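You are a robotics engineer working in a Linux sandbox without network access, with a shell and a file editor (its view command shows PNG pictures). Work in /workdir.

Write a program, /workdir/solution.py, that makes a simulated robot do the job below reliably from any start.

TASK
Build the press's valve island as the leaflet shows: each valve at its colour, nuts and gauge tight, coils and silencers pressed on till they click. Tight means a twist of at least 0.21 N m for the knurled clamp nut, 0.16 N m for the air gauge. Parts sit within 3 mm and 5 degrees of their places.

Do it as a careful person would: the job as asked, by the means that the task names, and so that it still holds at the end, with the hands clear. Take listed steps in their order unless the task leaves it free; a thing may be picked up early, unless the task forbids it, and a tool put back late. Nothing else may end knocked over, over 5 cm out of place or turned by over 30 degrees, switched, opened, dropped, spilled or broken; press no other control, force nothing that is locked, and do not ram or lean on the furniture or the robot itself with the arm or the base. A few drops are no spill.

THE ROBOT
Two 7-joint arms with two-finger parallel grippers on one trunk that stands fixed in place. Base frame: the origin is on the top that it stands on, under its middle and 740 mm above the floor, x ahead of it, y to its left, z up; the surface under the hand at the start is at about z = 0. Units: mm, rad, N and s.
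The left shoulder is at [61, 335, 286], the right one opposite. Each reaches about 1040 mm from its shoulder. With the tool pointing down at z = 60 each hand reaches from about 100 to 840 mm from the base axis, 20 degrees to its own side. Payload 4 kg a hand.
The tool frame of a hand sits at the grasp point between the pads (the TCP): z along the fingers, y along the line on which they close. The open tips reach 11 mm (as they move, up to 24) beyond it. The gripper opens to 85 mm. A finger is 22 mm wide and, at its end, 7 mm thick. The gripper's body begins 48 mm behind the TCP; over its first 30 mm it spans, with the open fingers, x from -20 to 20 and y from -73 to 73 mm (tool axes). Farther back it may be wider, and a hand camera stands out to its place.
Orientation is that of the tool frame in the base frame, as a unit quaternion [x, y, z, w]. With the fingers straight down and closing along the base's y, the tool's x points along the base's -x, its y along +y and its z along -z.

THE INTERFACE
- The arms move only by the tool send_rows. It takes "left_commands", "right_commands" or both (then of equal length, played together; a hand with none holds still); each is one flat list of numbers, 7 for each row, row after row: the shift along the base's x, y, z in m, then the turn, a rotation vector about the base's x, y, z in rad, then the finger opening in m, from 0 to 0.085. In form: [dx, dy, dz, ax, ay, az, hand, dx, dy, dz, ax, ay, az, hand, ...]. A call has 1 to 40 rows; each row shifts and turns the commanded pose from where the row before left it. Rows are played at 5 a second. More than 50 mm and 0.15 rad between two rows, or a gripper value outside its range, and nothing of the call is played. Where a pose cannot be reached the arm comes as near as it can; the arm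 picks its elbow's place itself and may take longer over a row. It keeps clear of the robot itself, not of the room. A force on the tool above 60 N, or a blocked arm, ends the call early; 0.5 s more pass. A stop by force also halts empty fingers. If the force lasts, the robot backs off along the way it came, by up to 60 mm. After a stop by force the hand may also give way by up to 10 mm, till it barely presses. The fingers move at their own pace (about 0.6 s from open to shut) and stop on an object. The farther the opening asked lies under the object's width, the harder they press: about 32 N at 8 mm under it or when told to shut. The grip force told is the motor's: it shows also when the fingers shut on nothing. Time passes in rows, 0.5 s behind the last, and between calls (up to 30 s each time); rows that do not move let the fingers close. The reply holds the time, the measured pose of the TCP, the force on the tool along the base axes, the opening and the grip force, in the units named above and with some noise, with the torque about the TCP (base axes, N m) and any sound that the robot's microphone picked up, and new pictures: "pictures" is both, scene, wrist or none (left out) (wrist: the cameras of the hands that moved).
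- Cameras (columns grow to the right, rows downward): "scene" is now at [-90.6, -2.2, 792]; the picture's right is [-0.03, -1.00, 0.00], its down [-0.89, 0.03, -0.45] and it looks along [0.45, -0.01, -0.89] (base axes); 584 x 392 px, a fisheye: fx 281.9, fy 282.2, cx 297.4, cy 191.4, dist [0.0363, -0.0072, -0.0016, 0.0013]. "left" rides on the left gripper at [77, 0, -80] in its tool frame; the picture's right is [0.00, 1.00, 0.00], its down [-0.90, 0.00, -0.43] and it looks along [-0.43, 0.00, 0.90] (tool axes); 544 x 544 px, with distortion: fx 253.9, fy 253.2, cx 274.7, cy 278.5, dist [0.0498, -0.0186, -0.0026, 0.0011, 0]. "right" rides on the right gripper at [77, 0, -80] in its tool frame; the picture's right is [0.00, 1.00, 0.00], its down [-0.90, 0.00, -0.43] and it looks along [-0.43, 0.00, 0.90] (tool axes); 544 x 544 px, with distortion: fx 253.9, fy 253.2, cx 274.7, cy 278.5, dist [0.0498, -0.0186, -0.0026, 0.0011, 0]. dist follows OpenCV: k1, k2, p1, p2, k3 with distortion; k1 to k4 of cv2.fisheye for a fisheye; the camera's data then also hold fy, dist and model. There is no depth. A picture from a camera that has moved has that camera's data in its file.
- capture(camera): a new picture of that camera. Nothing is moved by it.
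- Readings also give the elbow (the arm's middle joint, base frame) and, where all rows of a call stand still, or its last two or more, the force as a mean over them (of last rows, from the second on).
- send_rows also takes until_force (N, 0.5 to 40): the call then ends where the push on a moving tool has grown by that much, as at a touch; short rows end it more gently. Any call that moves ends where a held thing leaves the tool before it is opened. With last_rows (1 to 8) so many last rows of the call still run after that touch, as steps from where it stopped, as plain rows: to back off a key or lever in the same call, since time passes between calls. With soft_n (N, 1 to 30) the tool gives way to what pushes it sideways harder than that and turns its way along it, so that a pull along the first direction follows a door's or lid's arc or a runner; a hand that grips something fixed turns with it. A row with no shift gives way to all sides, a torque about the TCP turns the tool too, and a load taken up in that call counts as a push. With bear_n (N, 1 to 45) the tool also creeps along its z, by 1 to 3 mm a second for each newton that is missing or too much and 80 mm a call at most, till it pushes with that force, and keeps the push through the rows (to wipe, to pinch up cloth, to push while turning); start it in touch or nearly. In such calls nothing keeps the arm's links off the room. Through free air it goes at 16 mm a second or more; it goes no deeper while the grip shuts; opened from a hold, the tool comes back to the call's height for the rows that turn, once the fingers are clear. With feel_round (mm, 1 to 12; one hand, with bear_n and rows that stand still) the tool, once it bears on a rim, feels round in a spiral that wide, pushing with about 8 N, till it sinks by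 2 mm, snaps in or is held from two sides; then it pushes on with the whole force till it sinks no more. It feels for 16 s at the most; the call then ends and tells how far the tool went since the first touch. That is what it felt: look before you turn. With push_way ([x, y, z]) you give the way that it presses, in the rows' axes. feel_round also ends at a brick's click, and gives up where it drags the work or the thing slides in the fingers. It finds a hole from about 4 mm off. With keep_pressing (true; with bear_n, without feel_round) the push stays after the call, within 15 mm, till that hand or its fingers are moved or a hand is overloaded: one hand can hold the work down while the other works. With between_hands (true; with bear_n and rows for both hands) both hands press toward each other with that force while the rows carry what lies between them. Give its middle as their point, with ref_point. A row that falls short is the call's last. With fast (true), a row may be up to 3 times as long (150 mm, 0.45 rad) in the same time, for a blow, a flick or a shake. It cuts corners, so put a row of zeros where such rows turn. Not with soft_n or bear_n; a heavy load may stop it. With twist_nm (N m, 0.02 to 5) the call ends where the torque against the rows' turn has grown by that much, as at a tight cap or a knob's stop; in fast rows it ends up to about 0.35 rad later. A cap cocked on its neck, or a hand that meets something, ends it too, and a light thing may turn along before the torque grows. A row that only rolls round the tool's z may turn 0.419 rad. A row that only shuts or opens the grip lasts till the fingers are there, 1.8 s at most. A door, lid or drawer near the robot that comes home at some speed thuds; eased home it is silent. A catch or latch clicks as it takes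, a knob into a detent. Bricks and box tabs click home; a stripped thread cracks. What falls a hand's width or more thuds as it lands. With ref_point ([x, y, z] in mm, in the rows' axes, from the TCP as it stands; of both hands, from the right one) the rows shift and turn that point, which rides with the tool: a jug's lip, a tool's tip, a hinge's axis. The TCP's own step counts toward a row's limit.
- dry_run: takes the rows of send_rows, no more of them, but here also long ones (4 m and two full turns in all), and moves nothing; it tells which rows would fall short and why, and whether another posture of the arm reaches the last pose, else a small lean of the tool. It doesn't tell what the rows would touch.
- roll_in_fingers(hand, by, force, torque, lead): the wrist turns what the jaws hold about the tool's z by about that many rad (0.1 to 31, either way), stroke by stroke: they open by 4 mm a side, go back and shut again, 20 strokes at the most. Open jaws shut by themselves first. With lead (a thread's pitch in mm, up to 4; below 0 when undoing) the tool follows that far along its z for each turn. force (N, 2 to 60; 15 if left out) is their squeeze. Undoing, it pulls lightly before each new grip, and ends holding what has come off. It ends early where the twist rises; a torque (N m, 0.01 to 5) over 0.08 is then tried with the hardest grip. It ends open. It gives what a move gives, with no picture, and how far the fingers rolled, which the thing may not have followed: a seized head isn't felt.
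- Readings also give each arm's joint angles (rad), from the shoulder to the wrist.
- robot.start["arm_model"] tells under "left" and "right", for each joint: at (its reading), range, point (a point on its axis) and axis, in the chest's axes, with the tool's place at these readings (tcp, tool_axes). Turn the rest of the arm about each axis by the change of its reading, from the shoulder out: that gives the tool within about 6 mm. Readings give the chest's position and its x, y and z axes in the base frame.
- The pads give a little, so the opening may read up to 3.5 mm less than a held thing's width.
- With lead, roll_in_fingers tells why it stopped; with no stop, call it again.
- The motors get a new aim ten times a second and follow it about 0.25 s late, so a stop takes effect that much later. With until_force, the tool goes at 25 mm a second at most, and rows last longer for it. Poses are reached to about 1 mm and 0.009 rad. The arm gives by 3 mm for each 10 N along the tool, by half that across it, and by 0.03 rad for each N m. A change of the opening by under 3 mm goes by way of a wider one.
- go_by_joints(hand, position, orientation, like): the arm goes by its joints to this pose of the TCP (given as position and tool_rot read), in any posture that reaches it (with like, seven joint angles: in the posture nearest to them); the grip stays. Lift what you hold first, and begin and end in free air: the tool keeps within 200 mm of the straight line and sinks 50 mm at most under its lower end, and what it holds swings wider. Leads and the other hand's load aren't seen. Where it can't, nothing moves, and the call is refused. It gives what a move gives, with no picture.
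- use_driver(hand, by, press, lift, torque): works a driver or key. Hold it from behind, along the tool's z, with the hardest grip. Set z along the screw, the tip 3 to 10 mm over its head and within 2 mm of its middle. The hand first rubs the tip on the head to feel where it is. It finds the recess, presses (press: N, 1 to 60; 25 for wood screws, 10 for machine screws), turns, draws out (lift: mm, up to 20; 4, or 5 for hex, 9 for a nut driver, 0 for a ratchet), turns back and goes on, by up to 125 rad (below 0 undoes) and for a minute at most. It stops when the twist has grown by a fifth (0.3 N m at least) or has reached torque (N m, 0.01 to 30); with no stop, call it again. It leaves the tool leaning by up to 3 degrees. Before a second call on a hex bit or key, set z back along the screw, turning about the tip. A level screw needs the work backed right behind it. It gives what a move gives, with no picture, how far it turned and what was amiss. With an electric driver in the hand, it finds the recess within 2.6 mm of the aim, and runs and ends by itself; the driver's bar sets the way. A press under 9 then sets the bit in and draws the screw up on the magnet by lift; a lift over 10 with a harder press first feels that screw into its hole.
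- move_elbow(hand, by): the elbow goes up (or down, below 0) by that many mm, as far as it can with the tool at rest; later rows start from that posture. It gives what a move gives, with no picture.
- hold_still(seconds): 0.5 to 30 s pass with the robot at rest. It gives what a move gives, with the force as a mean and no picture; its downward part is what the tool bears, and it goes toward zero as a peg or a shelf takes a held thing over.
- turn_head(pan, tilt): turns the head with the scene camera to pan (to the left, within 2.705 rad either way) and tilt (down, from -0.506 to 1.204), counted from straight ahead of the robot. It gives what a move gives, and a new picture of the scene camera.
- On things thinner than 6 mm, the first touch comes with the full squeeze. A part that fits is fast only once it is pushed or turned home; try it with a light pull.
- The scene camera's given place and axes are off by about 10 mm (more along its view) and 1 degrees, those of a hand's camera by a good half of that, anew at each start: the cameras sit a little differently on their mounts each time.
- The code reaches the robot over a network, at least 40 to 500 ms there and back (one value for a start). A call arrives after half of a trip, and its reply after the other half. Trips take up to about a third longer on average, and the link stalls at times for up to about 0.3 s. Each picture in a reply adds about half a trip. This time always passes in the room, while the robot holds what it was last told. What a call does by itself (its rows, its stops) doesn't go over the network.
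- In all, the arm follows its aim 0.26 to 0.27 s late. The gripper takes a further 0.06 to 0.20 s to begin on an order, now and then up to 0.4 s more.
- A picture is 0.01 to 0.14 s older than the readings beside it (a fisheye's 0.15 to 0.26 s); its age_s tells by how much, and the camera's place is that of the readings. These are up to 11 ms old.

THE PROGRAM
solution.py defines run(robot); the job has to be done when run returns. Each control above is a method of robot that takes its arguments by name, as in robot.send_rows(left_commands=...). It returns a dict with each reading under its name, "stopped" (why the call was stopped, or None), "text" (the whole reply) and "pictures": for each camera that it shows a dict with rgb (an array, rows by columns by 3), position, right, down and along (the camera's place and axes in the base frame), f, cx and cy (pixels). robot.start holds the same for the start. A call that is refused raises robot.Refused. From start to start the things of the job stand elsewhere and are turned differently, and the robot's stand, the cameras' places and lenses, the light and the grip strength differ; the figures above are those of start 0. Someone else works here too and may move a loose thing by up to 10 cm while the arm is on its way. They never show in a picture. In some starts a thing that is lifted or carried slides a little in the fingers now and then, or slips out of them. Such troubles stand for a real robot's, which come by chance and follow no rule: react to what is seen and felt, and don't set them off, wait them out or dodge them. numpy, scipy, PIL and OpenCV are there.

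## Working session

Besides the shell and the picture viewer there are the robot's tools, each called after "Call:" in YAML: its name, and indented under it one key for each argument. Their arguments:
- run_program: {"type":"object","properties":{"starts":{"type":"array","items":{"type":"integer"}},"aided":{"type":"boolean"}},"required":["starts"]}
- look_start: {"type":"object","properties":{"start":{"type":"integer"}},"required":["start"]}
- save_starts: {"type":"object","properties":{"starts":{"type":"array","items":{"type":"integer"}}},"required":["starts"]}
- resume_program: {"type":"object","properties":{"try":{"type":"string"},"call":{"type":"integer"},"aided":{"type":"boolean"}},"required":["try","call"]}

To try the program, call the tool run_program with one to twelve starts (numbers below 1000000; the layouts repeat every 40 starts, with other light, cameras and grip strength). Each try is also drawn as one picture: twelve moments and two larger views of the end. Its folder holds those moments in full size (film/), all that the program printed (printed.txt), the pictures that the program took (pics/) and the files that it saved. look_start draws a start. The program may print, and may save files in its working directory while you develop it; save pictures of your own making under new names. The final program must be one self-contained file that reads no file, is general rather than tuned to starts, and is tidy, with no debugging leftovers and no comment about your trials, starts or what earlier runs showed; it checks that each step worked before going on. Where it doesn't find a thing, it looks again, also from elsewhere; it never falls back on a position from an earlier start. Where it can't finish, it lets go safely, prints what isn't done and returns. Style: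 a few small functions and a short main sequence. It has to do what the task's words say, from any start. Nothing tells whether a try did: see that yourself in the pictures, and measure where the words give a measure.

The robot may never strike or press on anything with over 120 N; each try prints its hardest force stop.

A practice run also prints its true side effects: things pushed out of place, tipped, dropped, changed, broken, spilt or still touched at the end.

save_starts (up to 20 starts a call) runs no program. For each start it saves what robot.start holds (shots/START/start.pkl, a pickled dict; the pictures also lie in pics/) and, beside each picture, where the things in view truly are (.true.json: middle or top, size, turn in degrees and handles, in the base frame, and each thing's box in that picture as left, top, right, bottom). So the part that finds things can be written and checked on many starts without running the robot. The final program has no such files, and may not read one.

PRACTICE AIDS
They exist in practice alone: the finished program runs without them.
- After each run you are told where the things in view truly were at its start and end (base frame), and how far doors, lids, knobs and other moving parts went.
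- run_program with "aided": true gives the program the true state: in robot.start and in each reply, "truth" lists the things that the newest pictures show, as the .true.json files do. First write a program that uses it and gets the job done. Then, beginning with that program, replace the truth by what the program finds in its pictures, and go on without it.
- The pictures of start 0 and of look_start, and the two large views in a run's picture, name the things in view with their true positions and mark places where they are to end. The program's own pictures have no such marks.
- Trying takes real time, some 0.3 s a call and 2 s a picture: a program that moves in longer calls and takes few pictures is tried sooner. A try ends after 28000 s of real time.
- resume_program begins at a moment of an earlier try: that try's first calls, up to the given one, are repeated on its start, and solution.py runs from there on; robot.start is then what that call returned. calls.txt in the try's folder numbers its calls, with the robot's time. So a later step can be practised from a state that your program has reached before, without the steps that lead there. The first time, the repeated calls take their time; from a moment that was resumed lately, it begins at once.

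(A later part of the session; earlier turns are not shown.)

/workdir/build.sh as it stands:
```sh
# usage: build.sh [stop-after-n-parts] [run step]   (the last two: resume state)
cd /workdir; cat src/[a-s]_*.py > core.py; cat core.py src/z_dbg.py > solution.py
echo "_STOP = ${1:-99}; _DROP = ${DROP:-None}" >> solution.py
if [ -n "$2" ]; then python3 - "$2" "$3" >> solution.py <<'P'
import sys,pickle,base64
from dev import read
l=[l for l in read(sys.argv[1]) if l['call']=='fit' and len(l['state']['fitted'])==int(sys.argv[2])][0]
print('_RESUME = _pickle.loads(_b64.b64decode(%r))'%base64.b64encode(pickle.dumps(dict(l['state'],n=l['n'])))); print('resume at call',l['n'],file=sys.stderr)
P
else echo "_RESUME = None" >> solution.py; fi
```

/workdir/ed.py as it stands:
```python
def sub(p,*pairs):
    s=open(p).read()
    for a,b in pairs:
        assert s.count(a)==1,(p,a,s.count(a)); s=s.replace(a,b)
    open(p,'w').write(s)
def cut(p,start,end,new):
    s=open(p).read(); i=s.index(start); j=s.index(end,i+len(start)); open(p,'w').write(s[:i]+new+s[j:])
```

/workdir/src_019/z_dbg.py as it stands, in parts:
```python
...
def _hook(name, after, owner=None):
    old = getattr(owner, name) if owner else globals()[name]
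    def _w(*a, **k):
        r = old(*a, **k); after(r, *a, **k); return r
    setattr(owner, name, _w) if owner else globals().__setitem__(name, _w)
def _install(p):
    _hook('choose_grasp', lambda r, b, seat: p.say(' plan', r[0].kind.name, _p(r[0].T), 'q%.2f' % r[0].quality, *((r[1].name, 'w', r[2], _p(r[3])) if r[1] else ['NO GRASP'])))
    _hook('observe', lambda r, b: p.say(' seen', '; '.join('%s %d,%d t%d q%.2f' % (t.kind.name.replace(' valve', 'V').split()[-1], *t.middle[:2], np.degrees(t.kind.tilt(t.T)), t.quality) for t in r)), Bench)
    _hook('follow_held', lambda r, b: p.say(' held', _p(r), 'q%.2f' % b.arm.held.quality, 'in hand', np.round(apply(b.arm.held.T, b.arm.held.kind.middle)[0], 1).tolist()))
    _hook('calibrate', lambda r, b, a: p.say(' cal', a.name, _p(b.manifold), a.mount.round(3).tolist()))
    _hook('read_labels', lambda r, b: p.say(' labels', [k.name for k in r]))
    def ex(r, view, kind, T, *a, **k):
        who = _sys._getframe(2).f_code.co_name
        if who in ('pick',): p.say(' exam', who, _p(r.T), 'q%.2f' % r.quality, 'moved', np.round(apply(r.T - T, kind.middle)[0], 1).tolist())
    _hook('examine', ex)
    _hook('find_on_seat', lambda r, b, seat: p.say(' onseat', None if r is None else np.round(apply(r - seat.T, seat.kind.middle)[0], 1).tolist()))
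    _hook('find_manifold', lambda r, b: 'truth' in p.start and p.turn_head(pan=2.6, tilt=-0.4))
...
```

Call:
run_program:
  starts: [1,6,12,13,19,20,23,25,26,27,28,29]
  aided: true

```text
start 1: the program ran to its end; ended at 1337 s after 341 calls; force stops 0; side effects: vi coil is still touched; picture: runs/020_start1/film.png
truly, at the start (base frame, mm): throttle plate middle [390.0, -23.0, 6.0], turned -60.0 degrees; blue valve middle [287.0, 355.0, 24.0], turned 155.0 degrees; throttle plate middle [443.0, 138.0, 6.0], turned -111.0 degrees; red valve middle [415.0, 277.0, 24.0], turned -87.0 degrees; throttle plate middle [115.0, 148.0, 6.0], turned -65.0 degrees; green valve middle [287.0, 494.0, 24.0], turned 54.0 degrees; throttle plate middle [388.0, 461.0, 6.0], turned 146.0 degrees; yellow valve middle [379.0, 391.0, 24.0], turned -102.0 degrees; black clamp bar middle [577.0, 354.0, 5.0], turned 29.0 degrees; black coil middle [380.0, -84.0, 16.0], turned 158.0 degrees; black coil middle [230.0, -214.0, 16.0], turned -138.0 degrees; black coil middle [403.0, -202.0, 16.0], turned 33.0 degrees; black coil middle [204.0, -393.0, 16.0], turned 77.0 degrees; knurled clamp nut middle [491.0, -153.0, 7.0], turned 71.0 degrees; white silencer middle [468.0, -12.0, 24.0], turned 31.0 degrees; knurled clamp nut middle [460.0, -237.0, 7.0], turned -108.0 degrees
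truly, at the end (base frame, mm): throttle plate middle [275.0, -10.0, 40.0], turned -90.0 degrees; yellow valve middle [276.0, -10.0, 70.0], turned -90.0 degrees; black clamp bar middle [261.0, 51.0, 79.0], turned -90.0 degrees; black coil middle [380.0, -84.0, 16.0], turned 158.0 degrees; black coil middle [400.0, -201.0, 141.0], turned 33.0 degrees; black coil middle [204.0, -393.0, 16.0], turned 77.0 degrees; white silencer middle [468.0, -12.0, 24.0], turned 31.0 degrees; white silencer middle [386.0, -297.0, 24.0], turned -119.0 degrees; leaflet middle [654.0, 47.0, 133.0], turned -92.0 degrees
^^^^^
  File "solution.py", line 1438, in fetch
    set_down(bench)
    ~~~~~~~~^^^^^^^
  File "solution.py", line 1296, in set_down
    follow_held(bench, 0)
    ~~~~~~~~~~~^^^^^^^^^^
  File "solution.py", line 1546, in _w
    r = old(*a, **k); after(r, *a, **k); return r
                      ~~~~~^^^^^^^^^^^^
TypeError: _install.<locals>.<lambda>() takes 2 positional arguments but 3 were given

13 fitted ['5:#160 it slipped out of the fingers', '13:#340 no hand can get there']
sim 1337 s, real 1767 s, cpu 143 s, calls 341

start 6: the program ran to its end; ended at 477 s after 121 calls; force stops 0; side effects: vi plate is still touched; picture: runs/020_start6/film.png
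truly, at the start (base frame, mm): throttle plate middle [329.0, 216.0, 6.0], turned 0.0 degrees; blue valve middle [399.0, 487.0, 24.0], turned 86.0 degrees; throttle plate middle [544.0, 342.0, 6.0], turned 93.0 degrees; red valve middle [240.0, 321.0, 24.0], turned -148.0 degrees; throttle plate middle [396.0, 40.0, 6.0], turned 167.0 degrees; green valve middle [391.0, 602.0, 24.0], turned 110.0 degrees; throttle plate middle [349.0, 396.0, 6.0], turned -20.0 degrees; yellow valve middle [315.0, 321.0, 24.0], turned -92.0 degrees; black clamp bar middle [409.0, 344.0, 5.0], turned -88.0 degrees; black coil middle [113.0, -79.0, 16.0], turned 175.0 degrees; black coil middle [169.0, -181.0, 16.0], turned -112.0 degrees; black coil middle [252.0, -281.0, 16.0], turned -76.0 degrees; black coil middle [218.0, -374.0, 16.0], turned 154.0 degrees; knurled clamp nut middle [403.0, -126.0, 7.0], turned -38.0 degrees; white silencer middle [380.0, -245.0, 24.0], turned 78.0 degrees; knurled clamp nut middle [344.0, -136.0, 7.0], turned -4.0 degrees
truly, at the end (base frame, mm): blue valve middle [399.0, 487.0, 24.0], turned 86.0 degrees; throttle plate middle [544.0, 344.0, 131.0], turned 94.0 degrees; green valve middle [391.0, 602.0, 24.0], turned 110.0 degrees; throttle plate middle [349.0, 396.0, 6.0], turned -20.0 degrees; yellow valve middle [315.0, 321.0, 24.0], turned -92.0 degrees; black clamp bar middle [409.0, 344.0, 5.0], turned -88.0 degrees; black coil middle [252.0, -281.0, 16.0], turned -76.0 degrees; black coil middle [218.0, -374.0, 16.0], turned 154.0 degrees; leaflet middle [551.0, -12.0, 133.0], turned -92.0 degrees
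^^^^^
  File "solution.py", line 1438, in fetch
    set_down(bench)
    ~~~~~~~~^^^^^^^
  File "solution.py", line 1296, in set_down
    follow_held(bench, 0)
    ~~~~~~~~~~~^^^^^^^^^^
  File "solution.py", line 1546, in _w
    r = old(*a, **k); after(r, *a, **k); return r
                      ~~~~~^^^^^^^^^^^^
TypeError: _install.<locals>.<lambda>() takes 2 positional arguments but 3 were given

3 fitted ['3:#120 no hand can get there']
sim 477 s, real 679 s, cpu 76 s, calls 121

start 12: the program ran to its end; ended at 453 s after 115 calls; force stops 0; side effects: vi plate is still touched; picture: runs/020_start12/film.png
truly, at the start (base frame, mm): throttle plate middle [277.0, 342.0, 6.0], turned -35.0 degrees; blue valve middle [246.0, 412.0, 24.0], turned 54.0 degrees; throttle plate middle [118.0, 259.0, 6.0], turned 175.0 degrees; red valve middle [275.0, 242.0, 24.0], turned 88.0 degrees; throttle plate middle [157.0, 25.0, 6.0], turned 164.0 degrees; green valve middle [443.0, 480.0, 24.0], turned -154.0 degrees; throttle plate middle [409.0, 226.0, 6.0], turned 107.0 degrees; yellow valve middle [270.0, 282.0, 24.0], turned -87.0 degrees; black clamp bar middle [466.0, 263.0, 5.0], turned -90.0 degrees; black coil middle [279.0, -316.0, 16.0], turned -136.0 degrees; black coil middle [157.0, -358.0, 16.0], turned 168.0 degrees; black coil middle [231.0, -428.0, 16.0], turned -137.0 degrees; black coil middle [260.0, -556.0, 16.0], turned 18.0 degrees; knurled clamp nut middle [393.0, -259.0, 7.0], turned -15.0 degrees; white silencer middle [452.0, -321.0, 24.0], turned 81.0 degrees; knurled clamp nut middle [445.0, -413.0, 7.0], turned 101.0 degrees
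truly, at the end (base frame, mm): throttle plate middle [275.0, 341.0, 132.0], turned -35.0 degrees; blue valve middle [246.0, 412.0, 24.0], turned 54.0 degrees; throttle plate middle [118.0, 259.0, 6.0], turned 175.0 degrees; red valve middle [275.0, 242.0, 24.0], turned 88.0 degrees; throttle plate middle [275.0, 10.0, 40.0], turned 90.0 degrees; green valve middle [443.0, 480.0, 24.0], turned -154.0 degrees; yellow valve middle [270.0, 282.0, 24.0], turned -87.0 degrees; black clamp bar middle [466.0, 263.0, 5.0], turned -90.0 degrees; knurled clamp nut middle [393.0, -259.0, 7.0], turned -15.0 degrees; white silencer middle [452.0, -321.0, 24.0], turned 81.0 degrees
^^^^^
  File "solution.py", line 1438, in fetch
    set_down(bench)
    ~~~~~~~~^^^^^^^
  File "solution.py", line 1296, in set_down
    follow_held(bench, 0)
    ~~~~~~~~~~~^^^^^^^^^^
  File "solution.py", line 1546, in _w
    r = old(*a, **k); after(r, *a, **k); return r
                      ~~~~~^^^^^^^^^^^^
TypeError: _install.<locals>.<lambda>() takes 2 positional arguments but 3 were given

3 fitted ['3:#114 no hand can get there']
sim 453 s, real 637 s, cpu 71 s, calls 115

start 13: the program ran to its end; ended at 651 s after 170 calls; force stops 0; side effects: vi plate is still touched; picture: runs/020_start13/film.png
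truly, at the start (base frame, mm): throttle plate middle [195.0, 392.0, 6.0], turned -107.0 degrees; blue valve middle [220.0, 480.0, 24.0], turned -29.0 degrees; throttle plate middle [292.0, 590.0, 6.0], turned -58.0 degrees; red valve middle [278.0, 320.0, 24.0], turned 99.0 degrees; throttle plate middle [391.0, 120.0, 6.0], turned 55.0 degrees; green valve middle [179.0, 603.0, 24.0], turned 116.0 degrees; yellow valve middle [312.0, 392.0, 24.0], turned -36.0 degrees; black clamp bar middle [416.0, 390.0, 5.0], turned -111.0 degrees; black coil middle [200.0, -159.0, 16.0], turned 134.0 degrees; black coil middle [95.0, -153.0, 16.0], turned -112.0 degrees; black coil middle [112.0, -199.0, 16.0], turned -171.0 degrees; black coil middle [193.0, -272.0, 16.0], turned 53.0 degrees; knurled clamp nut middle [374.0, -82.0, 7.0], turned 61.0 degrees; white silencer middle [385.0, -176.0, 24.0], turned 124.0 degrees; knurled clamp nut middle [417.0, -301.0, 7.0], turned -101.0 degrees; white silencer middle [305.0, -220.0, 28.0], turned -90.0 degrees
truly, at the end (base frame, mm): blue valve middle [220.0, 480.0, 24.0], turned -29.0 degrees; throttle plate middle [232.0, 629.0, 132.0], turned -76.0 degrees; green valve middle [178.0, 603.0, 24.0], turned 117.0 degrees; yellow valve middle [312.0, 392.0, 24.0], turned -36.0 degrees; black clamp bar middle [416.0, 390.0, 5.0], turned -111.0 degrees; black coil middle [193.0, -272.0, 16.0], turned 53.0 degrees
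^^^^^
  File "solution.py", line 1438, in fetch
    set_down(bench)
    ~~~~~~~~^^^^^^^
  File "solution.py", line 1296, in set_down
    follow_held(bench, 0)
    ~~~~~~~~~~~^^^^^^^^^^
  File "solution.py", line 1546, in _w
    r = old(*a, **k); after(r, *a, **k); return r
                      ~~~~~^^^^^^^^^^^^
TypeError: _install.<locals>.<lambda>() takes 2 positional arguments but 3 were given

3 fitted ['2:#98 it has been moved', '2:#116 the hand does not get there', '3:#156 it slipped out of the fingers', '3:#168 no hand can get there']
sim 651 s, real 855 s, cpu 99 s, calls 169

start 19: the program ran to its end; ended at 598 s after 174 calls; force stops 0; side effects: vi plate is still touched; picture: runs/020_start19/film.png
truly, at the start (base frame, mm): throttle plate middle [362.0, 148.0, 6.0], turned -137.0 degrees; blue valve middle [145.0, 542.0, 24.0], turned -140.0 degrees; throttle plate middle [345.0, 290.0, 6.0], turned -69.0 degrees; red valve middle [343.0, 376.0, 24.0], turned 35.0 degrees; throttle plate middle [68.0, 612.0, 6.0], turned 77.0 degrees; green valve middle [99.0, 681.0, 24.0], turned -169.0 degrees; throttle plate middle [200.0, 688.0, 6.0], turned -92.0 degrees; yellow valve middle [305.0, 524.0, 24.0], turned -125.0 degrees; black clamp bar middle [441.0, 531.0, 5.0], turned 63.0 degrees; black coil middle [193.0, -83.0, 16.0], turned -15.0 degrees; black coil middle [100.0, -173.0, 16.0], turned -116.0 degrees; black coil middle [214.0, -203.0, 16.0], turned 74.0 degrees; black coil middle [230.0, -286.0, 16.0], turned 58.0 degrees; knurled clamp nut middle [381.0, 9.0, 7.0], turned -177.0 degrees; white silencer middle [341.0, 80.0, 24.0], turned -109.0 degrees; knurled clamp nut middle [457.0, -109.0, 7.0], turned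 90.0 degrees
truly, at the end (base frame, mm): blue valve middle [145.0, 542.0, 24.0], turned -140.0 degrees; red valve middle [343.0, 376.0, 24.0], turned 35.0 degrees; green valve middle [99.0, 681.0, 24.0], turned -169.0 degrees; throttle plate middle [195.0, 693.0, 131.0], turned -59.0 degrees; yellow valve middle [305.0, 524.0, 24.0], turned -125.0 degrees; black clamp bar middle [441.0, 531.0, 5.0], turned 63.0 degrees; black coil middle [230.0, -286.0, 16.0], turned 58.0 degrees
^^^^^
  File "solution.py", line 1438, in fetch
    set_down(bench)
    ~~~~~~~~^^^^^^^
  File "solution.py", line 1296, in set_down
    follow_held(bench, 0)
    ~~~~~~~~~~~^^^^^^^^^^
  File "solution.py", line 1546, in _w
    r = old(*a, **k); after(r, *a, **k); return r
                      ~~~~~^^^^^^^^^^^^
TypeError: _install.<locals>.<lambda>() takes 2 positional arguments but 3 were given

4 fitted ['0:#80 it does not sit right', '4:#161 it slipped out of the fingers', '4:#173 no hand can get there']
sim 598 s, real 804 s, cpu 85 s, calls 174

start 20: the program ran to its end; ended at 605 s after 179 calls; force stops 0; side effects: vi valve is still touched; picture: runs/020_start20/film.png
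truly, at the start (base frame, mm): throttle plate middle [384.0, 389.0, 6.0], turned -91.0 degrees; blue valve middle [312.0, 451.0, 24.0], turned 169.0 degrees; throttle plate middle [431.0, 312.0, 6.0], turned -2.0 degrees; red valve middle [244.0, 413.0, 24.0], turned 136.0 degrees; throttle plate middle [115.0, 620.0, 6.0], turned 153.0 degrees; throttle plate middle [368.0, 609.0, 6.0], turned -18.0 degrees; yellow valve middle [322.0, 531.0, 24.0], turned -92.0 degrees; black clamp bar middle [559.0, 433.0, 5.0], turned 12.0 degrees; black coil middle [146.0, -26.0, 16.0], turned 32.0 degrees; black coil middle [177.0, -155.0, 16.0], turned 19.0 degrees; black coil middle [283.0, -190.0, 16.0], turned 43.0 degrees; black coil middle [204.0, -262.0, 16.0], turned -23.0 degrees; knurled clamp nut middle [300.0, -102.0, 7.0], turned 110.0 degrees; white silencer middle [433.0, 23.0, 24.0], turned 150.0 degrees; knurled clamp nut middle [455.0, -179.0, 7.0], turned -31.0 degrees; white silencer middle [386.0, -168.0, 24.0], turned -108.0 degrees
truly, at the end (base frame, mm): throttle plate middle [274.0, 171.0, 40.0], turned -90.0 degrees; blue valve middle [275.0, 210.0, 70.0], turned -91.0 degrees; throttle plate middle [276.0, 90.0, 40.0], turned -90.0 degrees; red valve middle [245.0, 414.0, 140.0], turned 136.0 degrees; throttle plate middle [274.0, 210.0, 40.0], turned 89.0 degrees; green valve middle [169.0, 552.0, 24.0], turned 8.0 degrees; throttle plate middle [276.0, 129.0, 40.0], turned -90.0 degrees; yellow valve middle [322.0, 531.0, 24.0], turned -92.0 degrees; black clamp bar middle [559.0, 433.0, 5.0], turned 12.0 degrees; black coil middle [146.0, -26.0, 16.0], turned 32.0 degrees; air gauge middle [275.0, 305.0, 54.0], turned -98.0 degrees
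^^^^^
  File "solution.py", line 1438, in fetch
    set_down(bench)
    ~~~~~~~~^^^^^^^
  File "solution.py", line 1296, in set_down
    follow_held(bench, 0)
    ~~~~~~~~~~~^^^^^^^^^^
  File "solution.py", line 1546, in _w
    r = old(*a, **k); after(r, *a, **k); return r
                      ~~~~~^^^^^^^^^^^^
TypeError: _install.<locals>.<lambda>() takes 2 positional arguments but 3 were given

6 fitted ['6:#178 no hand can get there']
sim 605 s, real 791 s, cpu 76 s, calls 179

start 23: the program ran to its end; ended at 553 s after 142 calls; force stops 0; side effects: vi plate is still touched; picture: runs/020_start23/film.png
truly, at the start (base frame, mm): throttle plate middle [413.0, 102.0, 6.0], turned 27.0 degrees; blue valve middle [337.0, 456.0, 24.0], turned -116.0 degrees; throttle plate middle [511.0, 47.0, 6.0], turned 53.0 degrees; red valve middle [411.0, 284.0, 24.0], turned 114.0 degrees; throttle plate middle [172.0, 361.0, 6.0], turned 58.0 degrees; green valve middle [406.0, 559.0, 24.0], turned 46.0 degrees; throttle plate middle [158.0, 255.0, 6.0], turned -62.0 degrees; yellow valve middle [321.0, 371.0, 24.0], turned -60.0 degrees; black clamp bar middle [564.0, 406.0, 5.0], turned -37.0 degrees; black coil middle [416.0, -140.0, 16.0], turned 152.0 degrees; black coil middle [279.0, -259.0, 16.0], turned 143.0 degrees; black coil middle [279.0, -314.0, 16.0], turned -79.0 degrees; knurled clamp nut middle [446.0, -18.0, 7.0], turned -89.0 degrees; white silencer middle [386.0, -51.0, 24.0], turned -12.0 degrees; knurled clamp nut middle [461.0, -303.0, 7.0], turned 74.0 degrees; white silencer middle [355.0, -270.0, 28.0], turned -90.0 degrees
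truly, at the end (base frame, mm): blue valve middle [337.0, 456.0, 24.0], turned -116.0 degrees; throttle plate middle [171.0, 361.0, 132.0], turned 58.0 degrees; yellow valve middle [321.0, 371.0, 24.0], turned -60.0 degrees; black coil middle [416.0, -140.0, 16.0], turned 152.0 degrees; black coil middle [279.0, -259.0, 16.0], turned 143.0 degrees; black coil middle [279.0, -314.0, 16.0], turned -79.0 degrees; black coil middle [158.0, -397.0, 16.0], turned -59.0 degrees; knurled clamp nut middle [461.0, -303.0, 7.0], turned 74.0 degrees; white silencer middle [355.0, -270.0, 28.0], turned -90.0 degrees; air gauge middle [275.0, 205.0, 54.0], turned 138.0 degrees
^^^^^
  File "solution.py", line 1438, in fetch
    set_down(bench)
    ~~~~~~~~^^^^^^^
  File "solution.py", line 1296, in set_down
    follow_held(bench, 0)
    ~~~~~~~~~~~^^^^^^^^^^
  File "solution.py", line 1546, in _w
    r = old(*a, **k); after(r, *a, **k); return r
                      ~~~~~^^^^^^^^^^^^
TypeError: _install.<locals>.<lambda>() takes 2 positional arguments but 3 were given

4 fitted ['1:#76 it has been moved', '4:#141 no hand can get there']
sim 553 s, real 749 s, cpu 87 s, calls 142

start 25: the program ran to its end; ended at 612 s after 181 calls; force stops 0; side effects: vi plate is still touched; picture: runs/020_start25/film.png
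truly, at the start (base frame, mm): throttle plate middle [550.0, 471.0, 6.0], turned -76.0 degrees; blue valve middle [277.0, 491.0, 24.0], turned -88.0 degrees; red valve middle [319.0, 426.0, 24.0], turned 58.0 degrees; throttle plate middle [275.0, 583.0, 6.0], turned 109.0 degrees; green valve middle [359.0, 713.0, 24.0], turned -158.0 degrees; yellow valve middle [424.0, 490.0, 24.0], turned -19.0 degrees; black clamp bar middle [414.0, 266.0, 5.0], turned 111.0 degrees; black coil middle [241.0, -130.0, 16.0], turned -64.0 degrees; black coil middle [110.0, -82.0, 16.0], turned 111.0 degrees; black coil middle [181.0, -120.0, 16.0], turned -91.0 degrees; black coil middle [109.0, -243.0, 16.0], turned -168.0 degrees; knurled clamp nut middle [395.0, -4.0, 7.0], turned -156.0 degrees; white silencer middle [383.0, -123.0, 24.0], turned 159.0 degrees; knurled clamp nut middle [491.0, -192.0, 7.0], turned -46.0 degrees; white silencer middle [326.0, -173.0, 24.0], turned 145.0 degrees; air gauge middle [316.0, -276.0, 18.0], turned -116.0 degrees
truly, at the end (base frame, mm): throttle plate middle [121.0, 415.0, 131.0], turned -144.0 degrees; black coil middle [110.0, -82.0, 16.0], turned 111.0 degrees; black coil middle [181.0, -120.0, 16.0], turned -91.0 degrees; black coil middle [109.0, -243.0, 16.0], turned -168.0 degrees
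^^^^^
  File "solution.py", line 1438, in fetch
    set_down(bench)
    ~~~~~~~~^^^^^^^
  File "solution.py", line 1296, in set_down
    follow_held(bench, 0)
    ~~~~~~~~~~~^^^^^^^^^^
  File "solution.py", line 1546, in _w
    r = old(*a, **k); after(r, *a, **k); return r
                      ~~~~~^^^^^^^^^^^^
TypeError: _install.<locals>.<lambda>() takes 2 positional arguments but 3 were given

4 fitted ['0:#67 it does not sit right', '3:#134 it slipped out of the fingers', '3:#147 it slipped out of the fingers', '4:#180 no hand can get there']
sim 612 s, real 818 s, cpu 89 s, calls 181

start 26: the program ran to its end; ended at 500 s after 126 calls; force stops 0; side effects: vi plate is still touched; picture: runs/020_start26/film.png
truly, at the start (base frame, mm): throttle plate middle [455.0, 51.0, 6.0], turned 0.0 degrees; blue valve middle [560.0, 344.0, 24.0], turned -124.0 degrees; throttle plate middle [178.0, 406.0, 6.0], turned -167.0 degrees; red valve middle [412.0, 182.0, 24.0], turned -104.0 degrees; throttle plate middle [296.0, 259.0, 6.0], turned -11.0 degrees; green valve middle [435.0, 385.0, 24.0], turned -82.0 degrees; throttle plate middle [218.0, 267.0, 6.0], turned 41.0 degrees; yellow valve middle [405.0, 270.0, 24.0], turned 49.0 degrees; black clamp bar middle [495.0, 263.0, 5.0], turned -89.0 degrees; black coil middle [161.0, -233.0, 16.0], turned 63.0 degrees; black coil middle [288.0, -369.0, 16.0], turned 174.0 degrees; black coil middle [161.0, -375.0, 16.0], turned 139.0 degrees; knurled clamp nut middle [557.0, -272.0, 7.0], turned -38.0 degrees; white silencer middle [386.0, -227.0, 24.0], turned 28.0 degrees; knurled clamp nut middle [435.0, -256.0, 7.0], turned -123.0 degrees; white silencer middle [285.0, -296.0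, 24.0], turned 155.0 degrees
truly, at the end (base frame, mm): throttle plate middle [276.0, -70.0, 40.0], turned -90.0 degrees; blue valve middle [560.0, 344.0, 24.0], turned -124.0 degrees; throttle plate middle [178.0, 407.0, 133.0], turned -167.0 degrees; red valve middle [412.0, 182.0, 24.0], turned -104.0 degrees; throttle plate middle [276.0, -30.0, 40.0], turned -90.0 degrees; green valve middle [435.0, 385.0, 24.0], turned -82.0 degrees; throttle plate middle [276.0, 11.0, 40.0], turned 90.0 degrees; yellow valve middle [405.0, 270.0, 24.0], turned 49.0 degrees; black clamp bar middle [495.0, 263.0, 5.0], turned -89.0 degrees; black coil middle [161.0, -233.0, 16.0], turned 63.0 degrees; knurled clamp nut middle [557.0, -272.0, 7.0], turned -38.0 degrees; white silencer middle [386.0, -227.0, 24.0], turned 28.0 degrees; knurled clamp nut middle [435.0, -256.0, 7.0], turned -123.0 degrees; white silencer middle [285.0, -296.0, 24.0], turned 155.0 degrees
^^^^^
  File "solution.py", line 1438, in fetch
    set_down(bench)
    ~~~~~~~~^^^^^^^
  File "solution.py", line 1296, in set_down
    follow_held(bench, 0)
    ~~~~~~~~~~~^^^^^^^^^^
  File "solution.py", line 1546, in _w
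    r = old(*a, **k); after(r, *a, **k); return r
                      ~~~~~^^^^^^^^^^^^
TypeError: _install.<locals>.<lambda>() takes 2 positional arguments but 3 were given

4 fitted ['4:#125 no hand can get there']
sim 500 s, real 678 s, cpu 71 s, calls 126

start 27: the program ran to its end; ended at 598 s after 149 calls; force stops 0; side effects: vi plate is still touched; picture: runs/020_start27/film.png
truly, at the start (base frame, mm): throttle plate middle [165.0, 308.0, 6.0], turned -150.0 degrees; blue valve middle [439.0, 439.0, 24.0], turned -70.0 degrees; throttle plate middle [459.0, 162.0, 6.0], turned 9.0 degrees; red valve middle [393.0, 297.0, 24.0], turned -33.0 degrees; throttle plate middle [266.0, 569.0, 6.0], turned -114.0 degrees; green valve middle [203.0, 488.0, 24.0], turned -54.0 degrees; yellow valve middle [335.0, 419.0, 24.0], turned -111.0 degrees; black clamp bar middle [574.0, 387.0, 5.0], turned 135.0 degrees; black coil middle [121.0, -59.0, 16.0], turned -48.0 degrees; black coil middle [171.0, -249.0, 16.0], turned -116.0 degrees; black coil middle [268.0, -211.0, 16.0], turned -132.0 degrees; black coil middle [241.0, -434.0, 16.0], turned -74.0 degrees; knurled clamp nut middle [414.0, -160.0, 7.0], turned 58.0 degrees; white silencer middle [215.0, -245.0, 24.0], turned -77.0 degrees; knurled clamp nut middle [479.0, -285.0, 7.0], turned -90.0 degrees; white silencer middle [302.0, -268.0, 8.0], turned -85.0 degrees
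truly, at the end (base frame, mm): throttle plate middle [275.0, 30.0, 40.0], turned -90.0 degrees; throttle plate middle [274.0, 111.0, 40.0], turned 90.0 degrees; red valve middle [393.0, 297.0, 24.0], turned -33.0 degrees; throttle plate middle [276.0, 70.0, 40.0], turned 90.0 degrees; green valve middle [203.0, 488.0, 24.0], turned -54.0 degrees; throttle plate middle [116.0, 414.0, 132.0], turned -165.0 degrees; yellow valve middle [335.0, 419.0, 24.0], turned -111.0 degrees; black coil middle [171.0, -249.0, 16.0], turned -116.0 degrees; black coil middle [241.0, -434.0, 16.0], turned -74.0 degrees; knurled clamp nut middle [414.0, -160.0, 7.0], turned 58.0 degrees; white silencer middle [215.0, -245.0, 24.0], turned -77.0 degrees; knurled clamp nut middle [479.0, -285.0, 7.0], turned -90.0 degrees; white silencer middle [302.0, -268.0, 8.0], turned -85.0 degrees; air gauge middle [275.0, 205.0, 54.0], turned -83.0 degrees
^^^^^
  File "solution.py", line 1438, in fetch
    set_down(bench)
    ~~~~~~~~^^^^^^^
  File "solution.py", line 1296, in set_down
    follow_held(bench, 0)
    ~~~~~~~~~~~^^^^^^^^^^
  File "solution.py", line 1546, in _w
    r = old(*a, **k); after(r, *a, **k); return r
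                      ~~~~~^^^^^^^^^^^^
TypeError: _install.<locals>.<lambda>() takes 2 positional arguments but 3 were given

4 fitted ['4:#148 no hand can get there']
sim 598 s, real 801 s, cpu 70 s, calls 149

start 28: the program ran to its end; ended at 658 s after 177 calls; force stops 0; side effects: vi valve is still touched; picture: runs/020_start28/film.png
truly, at the start (base frame, mm): throttle plate middle [390.0, 53.0, 6.0], turned -69.0 degrees; blue valve middle [324.0, 415.0, 24.0], turned 56.0 degrees; throttle plate middle [177.0, 267.0, 6.0], turned -12.0 degrees; red valve middle [424.0, 197.0, 24.0], turned 96.0 degrees; throttle plate middle [358.0, 176.0, 6.0], turned 7.0 degrees; green valve middle [410.0, 426.0, 24.0], turned -99.0 degrees; throttle plate middle [269.0, 316.0, 6.0], turned 61.0 degrees; yellow valve middle [362.0, 315.0, 24.0], turned -5.0 degrees; black clamp bar middle [569.0, 451.0, 5.0], turned 39.0 degrees; black coil middle [192.0, -214.0, 16.0], turned -171.0 degrees; black coil middle [272.0, -209.0, 16.0], turned -65.0 degrees; black coil middle [249.0, -363.0, 16.0], turned 55.0 degrees; black coil middle [201.0, -414.0, 16.0], turned -79.0 degrees; knurled clamp nut middle [468.0, -268.0, 7.0], turned -98.0 degrees; white silencer middle [444.0, -135.0, 24.0], turned -156.0 degrees; knurled clamp nut middle [439.0, -215.0, 7.0], turned 179.0 degrees
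truly, at the end (base frame, mm): blue valve middle [324.0, 415.0, 150.0], turned 56.0 degrees; green valve middle [410.0, 426.0, 24.0], turned -99.0 degrees; yellow valve middle [362.0, 315.0, 24.0], turned -5.0 degrees; black clamp bar middle [569.0, 451.0, 5.0], turned 39.0 degrees; black coil middle [249.0, -363.0, 16.0], turned 55.0 degrees; black coil middle [201.0, -414.0, 16.0], turned -79.0 degrees; air gauge middle [275.0, 205.0, 54.0], turned -19.0 degrees
^^^^^
  File "solution.py", line 1438, in fetch
    set_down(bench)
    ~~~~~~~~^^^^^^^
  File "solution.py", line 1296, in set_down
    follow_held(bench, 0)
    ~~~~~~~~~~~^^^^^^^^^^
  File "solution.py", line 1546, in _w
    r = old(*a, **k); after(r, *a, **k); return r
                      ~~~~~^^^^^^^^^^^^
TypeError: _install.<locals>.<lambda>() takes 2 positional arguments but 3 were given

5 fitted ['0:#84 it does not sit right', '5:#176 no hand can get there']
sim 658 s, real 917 s, cpu 92 s, calls 177

start 29: the program ran to its end; ended at 405 s after 100 calls; force stops 0; side effects: vi plate is still touched; picture: runs/020_start29/film.png
truly, at the start (base frame, mm): throttle plate middle [429.0, 157.0, 6.0], turned 1.0 degrees; blue valve middle [547.0, 421.0, 24.0], turned -147.0 degrees; throttle plate middle [174.0, 186.0, 6.0], turned -29.0 degrees; red valve middle [303.0, 383.0, 24.0], turned -91.0 degrees; throttle plate middle [187.0, 284.0, 6.0], turned 9.0 degrees; green valve middle [309.0, 458.0, 24.0], turned 97.0 degrees; yellow valve middle [441.0, 391.0, 24.0], turned -169.0 degrees; black clamp bar middle [361.0, 270.0, 5.0], turned -5.0 degrees; black coil middle [206.0, -184.0, 16.0], turned 43.0 degrees; black coil middle [240.0, -281.0, 16.0],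 turned -135.0 degrees; black coil middle [177.0, -288.0, 16.0], turned -74.0 degrees; black coil middle [260.0, -345.0, 16.0], turned -25.0 degrees; knurled clamp nut middle [552.0, -170.0, 7.0], turned -145.0 degrees; white silencer middle [331.0, -116.0, 28.0], turned -51.0 degrees; knurled clamp nut middle [458.0, -319.0, 7.0], turned -136.0 degrees; white silencer middle [401.0, -200.0, 8.0], turned -87.0 degrees
truly, at the end (base frame, mm): throttle plate middle [429.0, 157.0, 132.0], turned 1.0 degrees; blue valve middle [547.0, 421.0, 24.0], turned -147.0 degrees; throttle plate middle [275.0, 110.0, 40.0], turned -90.0 degrees; throttle plate middle [187.0, 284.0, 6.0], turned 9.0 degrees; yellow valve middle [441.0, 391.0, 24.0], turned -169.0 degrees; black clamp bar middle [361.0, 270.0, 5.0], turned -5.0 degrees; black coil middle [206.0, -184.0, 16.0], turned 43.0 degrees; black coil middle [240.0, -281.0, 16.0], turned -135.0 degrees; black coil middle [177.0, -288.0, 16.0], turned -74.0 degrees; black coil middle [260.0, -345.0, 16.0], turned -25.0 degrees; white silencer middle [331.0, -116.0, 28.0], turned -51.0 degrees; knurled clamp nut middle [458.0, -319.0, 7.0], turned -136.0 degrees; white silencer middle [401.0, -200.0, 8.0], turned -87.0 degrees; air gauge middle [275.0, 205.0, 54.0], turned -83.0 degrees; leaflet middle [617.0, 109.0, 133.0], turned -81.0 degrees
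^^^^^
  File "solution.py", line 1438, in fetch
    set_down(bench)
    ~~~~~~~~^^^^^^^
  File "solution.py", line 1296, in set_down
    follow_held(bench, 0)
    ~~~~~~~~~~~^^^^^^^^^^
  File "solution.py", line 1546, in _w
    r = old(*a, **k); after(r, *a, **k); return r
                      ~~~~~^^^^^^^^^^^^
TypeError: _install.<locals>.<lambda>() takes 2 positional arguments but 3 were given

2 fitted ['2:#99 no hand can get there']
sim 405 s, real 598 s, cpu 68 s, calls 100
```

```bash
cd /workdir && python3 - <<'E'
from ed import *
sub('src/z_dbg.py',("_hook('follow_held', lambda r, b: ","_hook('follow_held', lambda r, b, *a: "))
E
sh build.sh; python3 -c "import solution"; sh lg.sh 020_start13 2 40 150 | grep -B8 -A3 "does not get there"
```

```text
   #110 477s r swing.swing n0  (194.0 389.0 147.6 y73 t-15) F[0, -1, 0] g66.2 q[1.4, 1.0, -0.0, 0.9, 0.1, 1.1, -0.2] 
 seen bar 416,389 t0 q0.90; greenV 179,602 t0 q0.91; plate 79,419 t0 q0.98; yellowV 311,392 t0 q0.99; plate 194,390 t0 q1.00; blueV 219,479 t0 q0.95
 plan throttle plate (194.4 391.0 0.1 y73 t0) q1.00 right w 56 (193.7 388.7 24.5 y73 t-15)
   #112 488s r settle.shift n25 until=5 (193.6 388.7 38.3 y73 t-15) F[0, 0, 0] g66.2 ['right hand out of reach, approached as far as the arm can: row 
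   #113 489s r settle.shift n3 until=5 (193.6 388.7 38.4 y73 t-15) F[0, 0, 0] g66.2 ['right hand out of reach, approached as far as the arm can: row 1
   #114 490s r settle.shift n3 until=5 (193.7 388.7 38.4 y73 t-15) F[1, 0, 0] g66.2 ['right hand out of reach, approached as far as the arm can: row 1
   #115 491s r settle.shift n3 until=5 (193.7 388.7 38.3 y73 t-15) F[0, -1, 0] g66.2 ['right hand out of reach, approached as far as the arm can: row 
   #116 492s r settle.shift n3 until=5 (193.6 388.7 38.3 y73 t-15) F[0, 0, 0] g66.2 ['right hand out of reach, approached as far as the arm can: row 1
TROUBLE Blocked the hand does not get there
   #117 494s r rise.shift n4  (192.2 388.8 147.7 y73 t-15) F[0, -1, 0] g66.2 
 plan throttle plate (194.4 391.0 0.1 y73 t0) q1.00 left w 56 (197.5 401.1 28.7 y73 t-30)
 seen plate 79,419 t0 q1.00; redV 277,320 t0 q0.97; plate 194,391 t0 q1.00; yellowV 311,392 t0 q0.98; blueV 220,481 t0 q0.92
```

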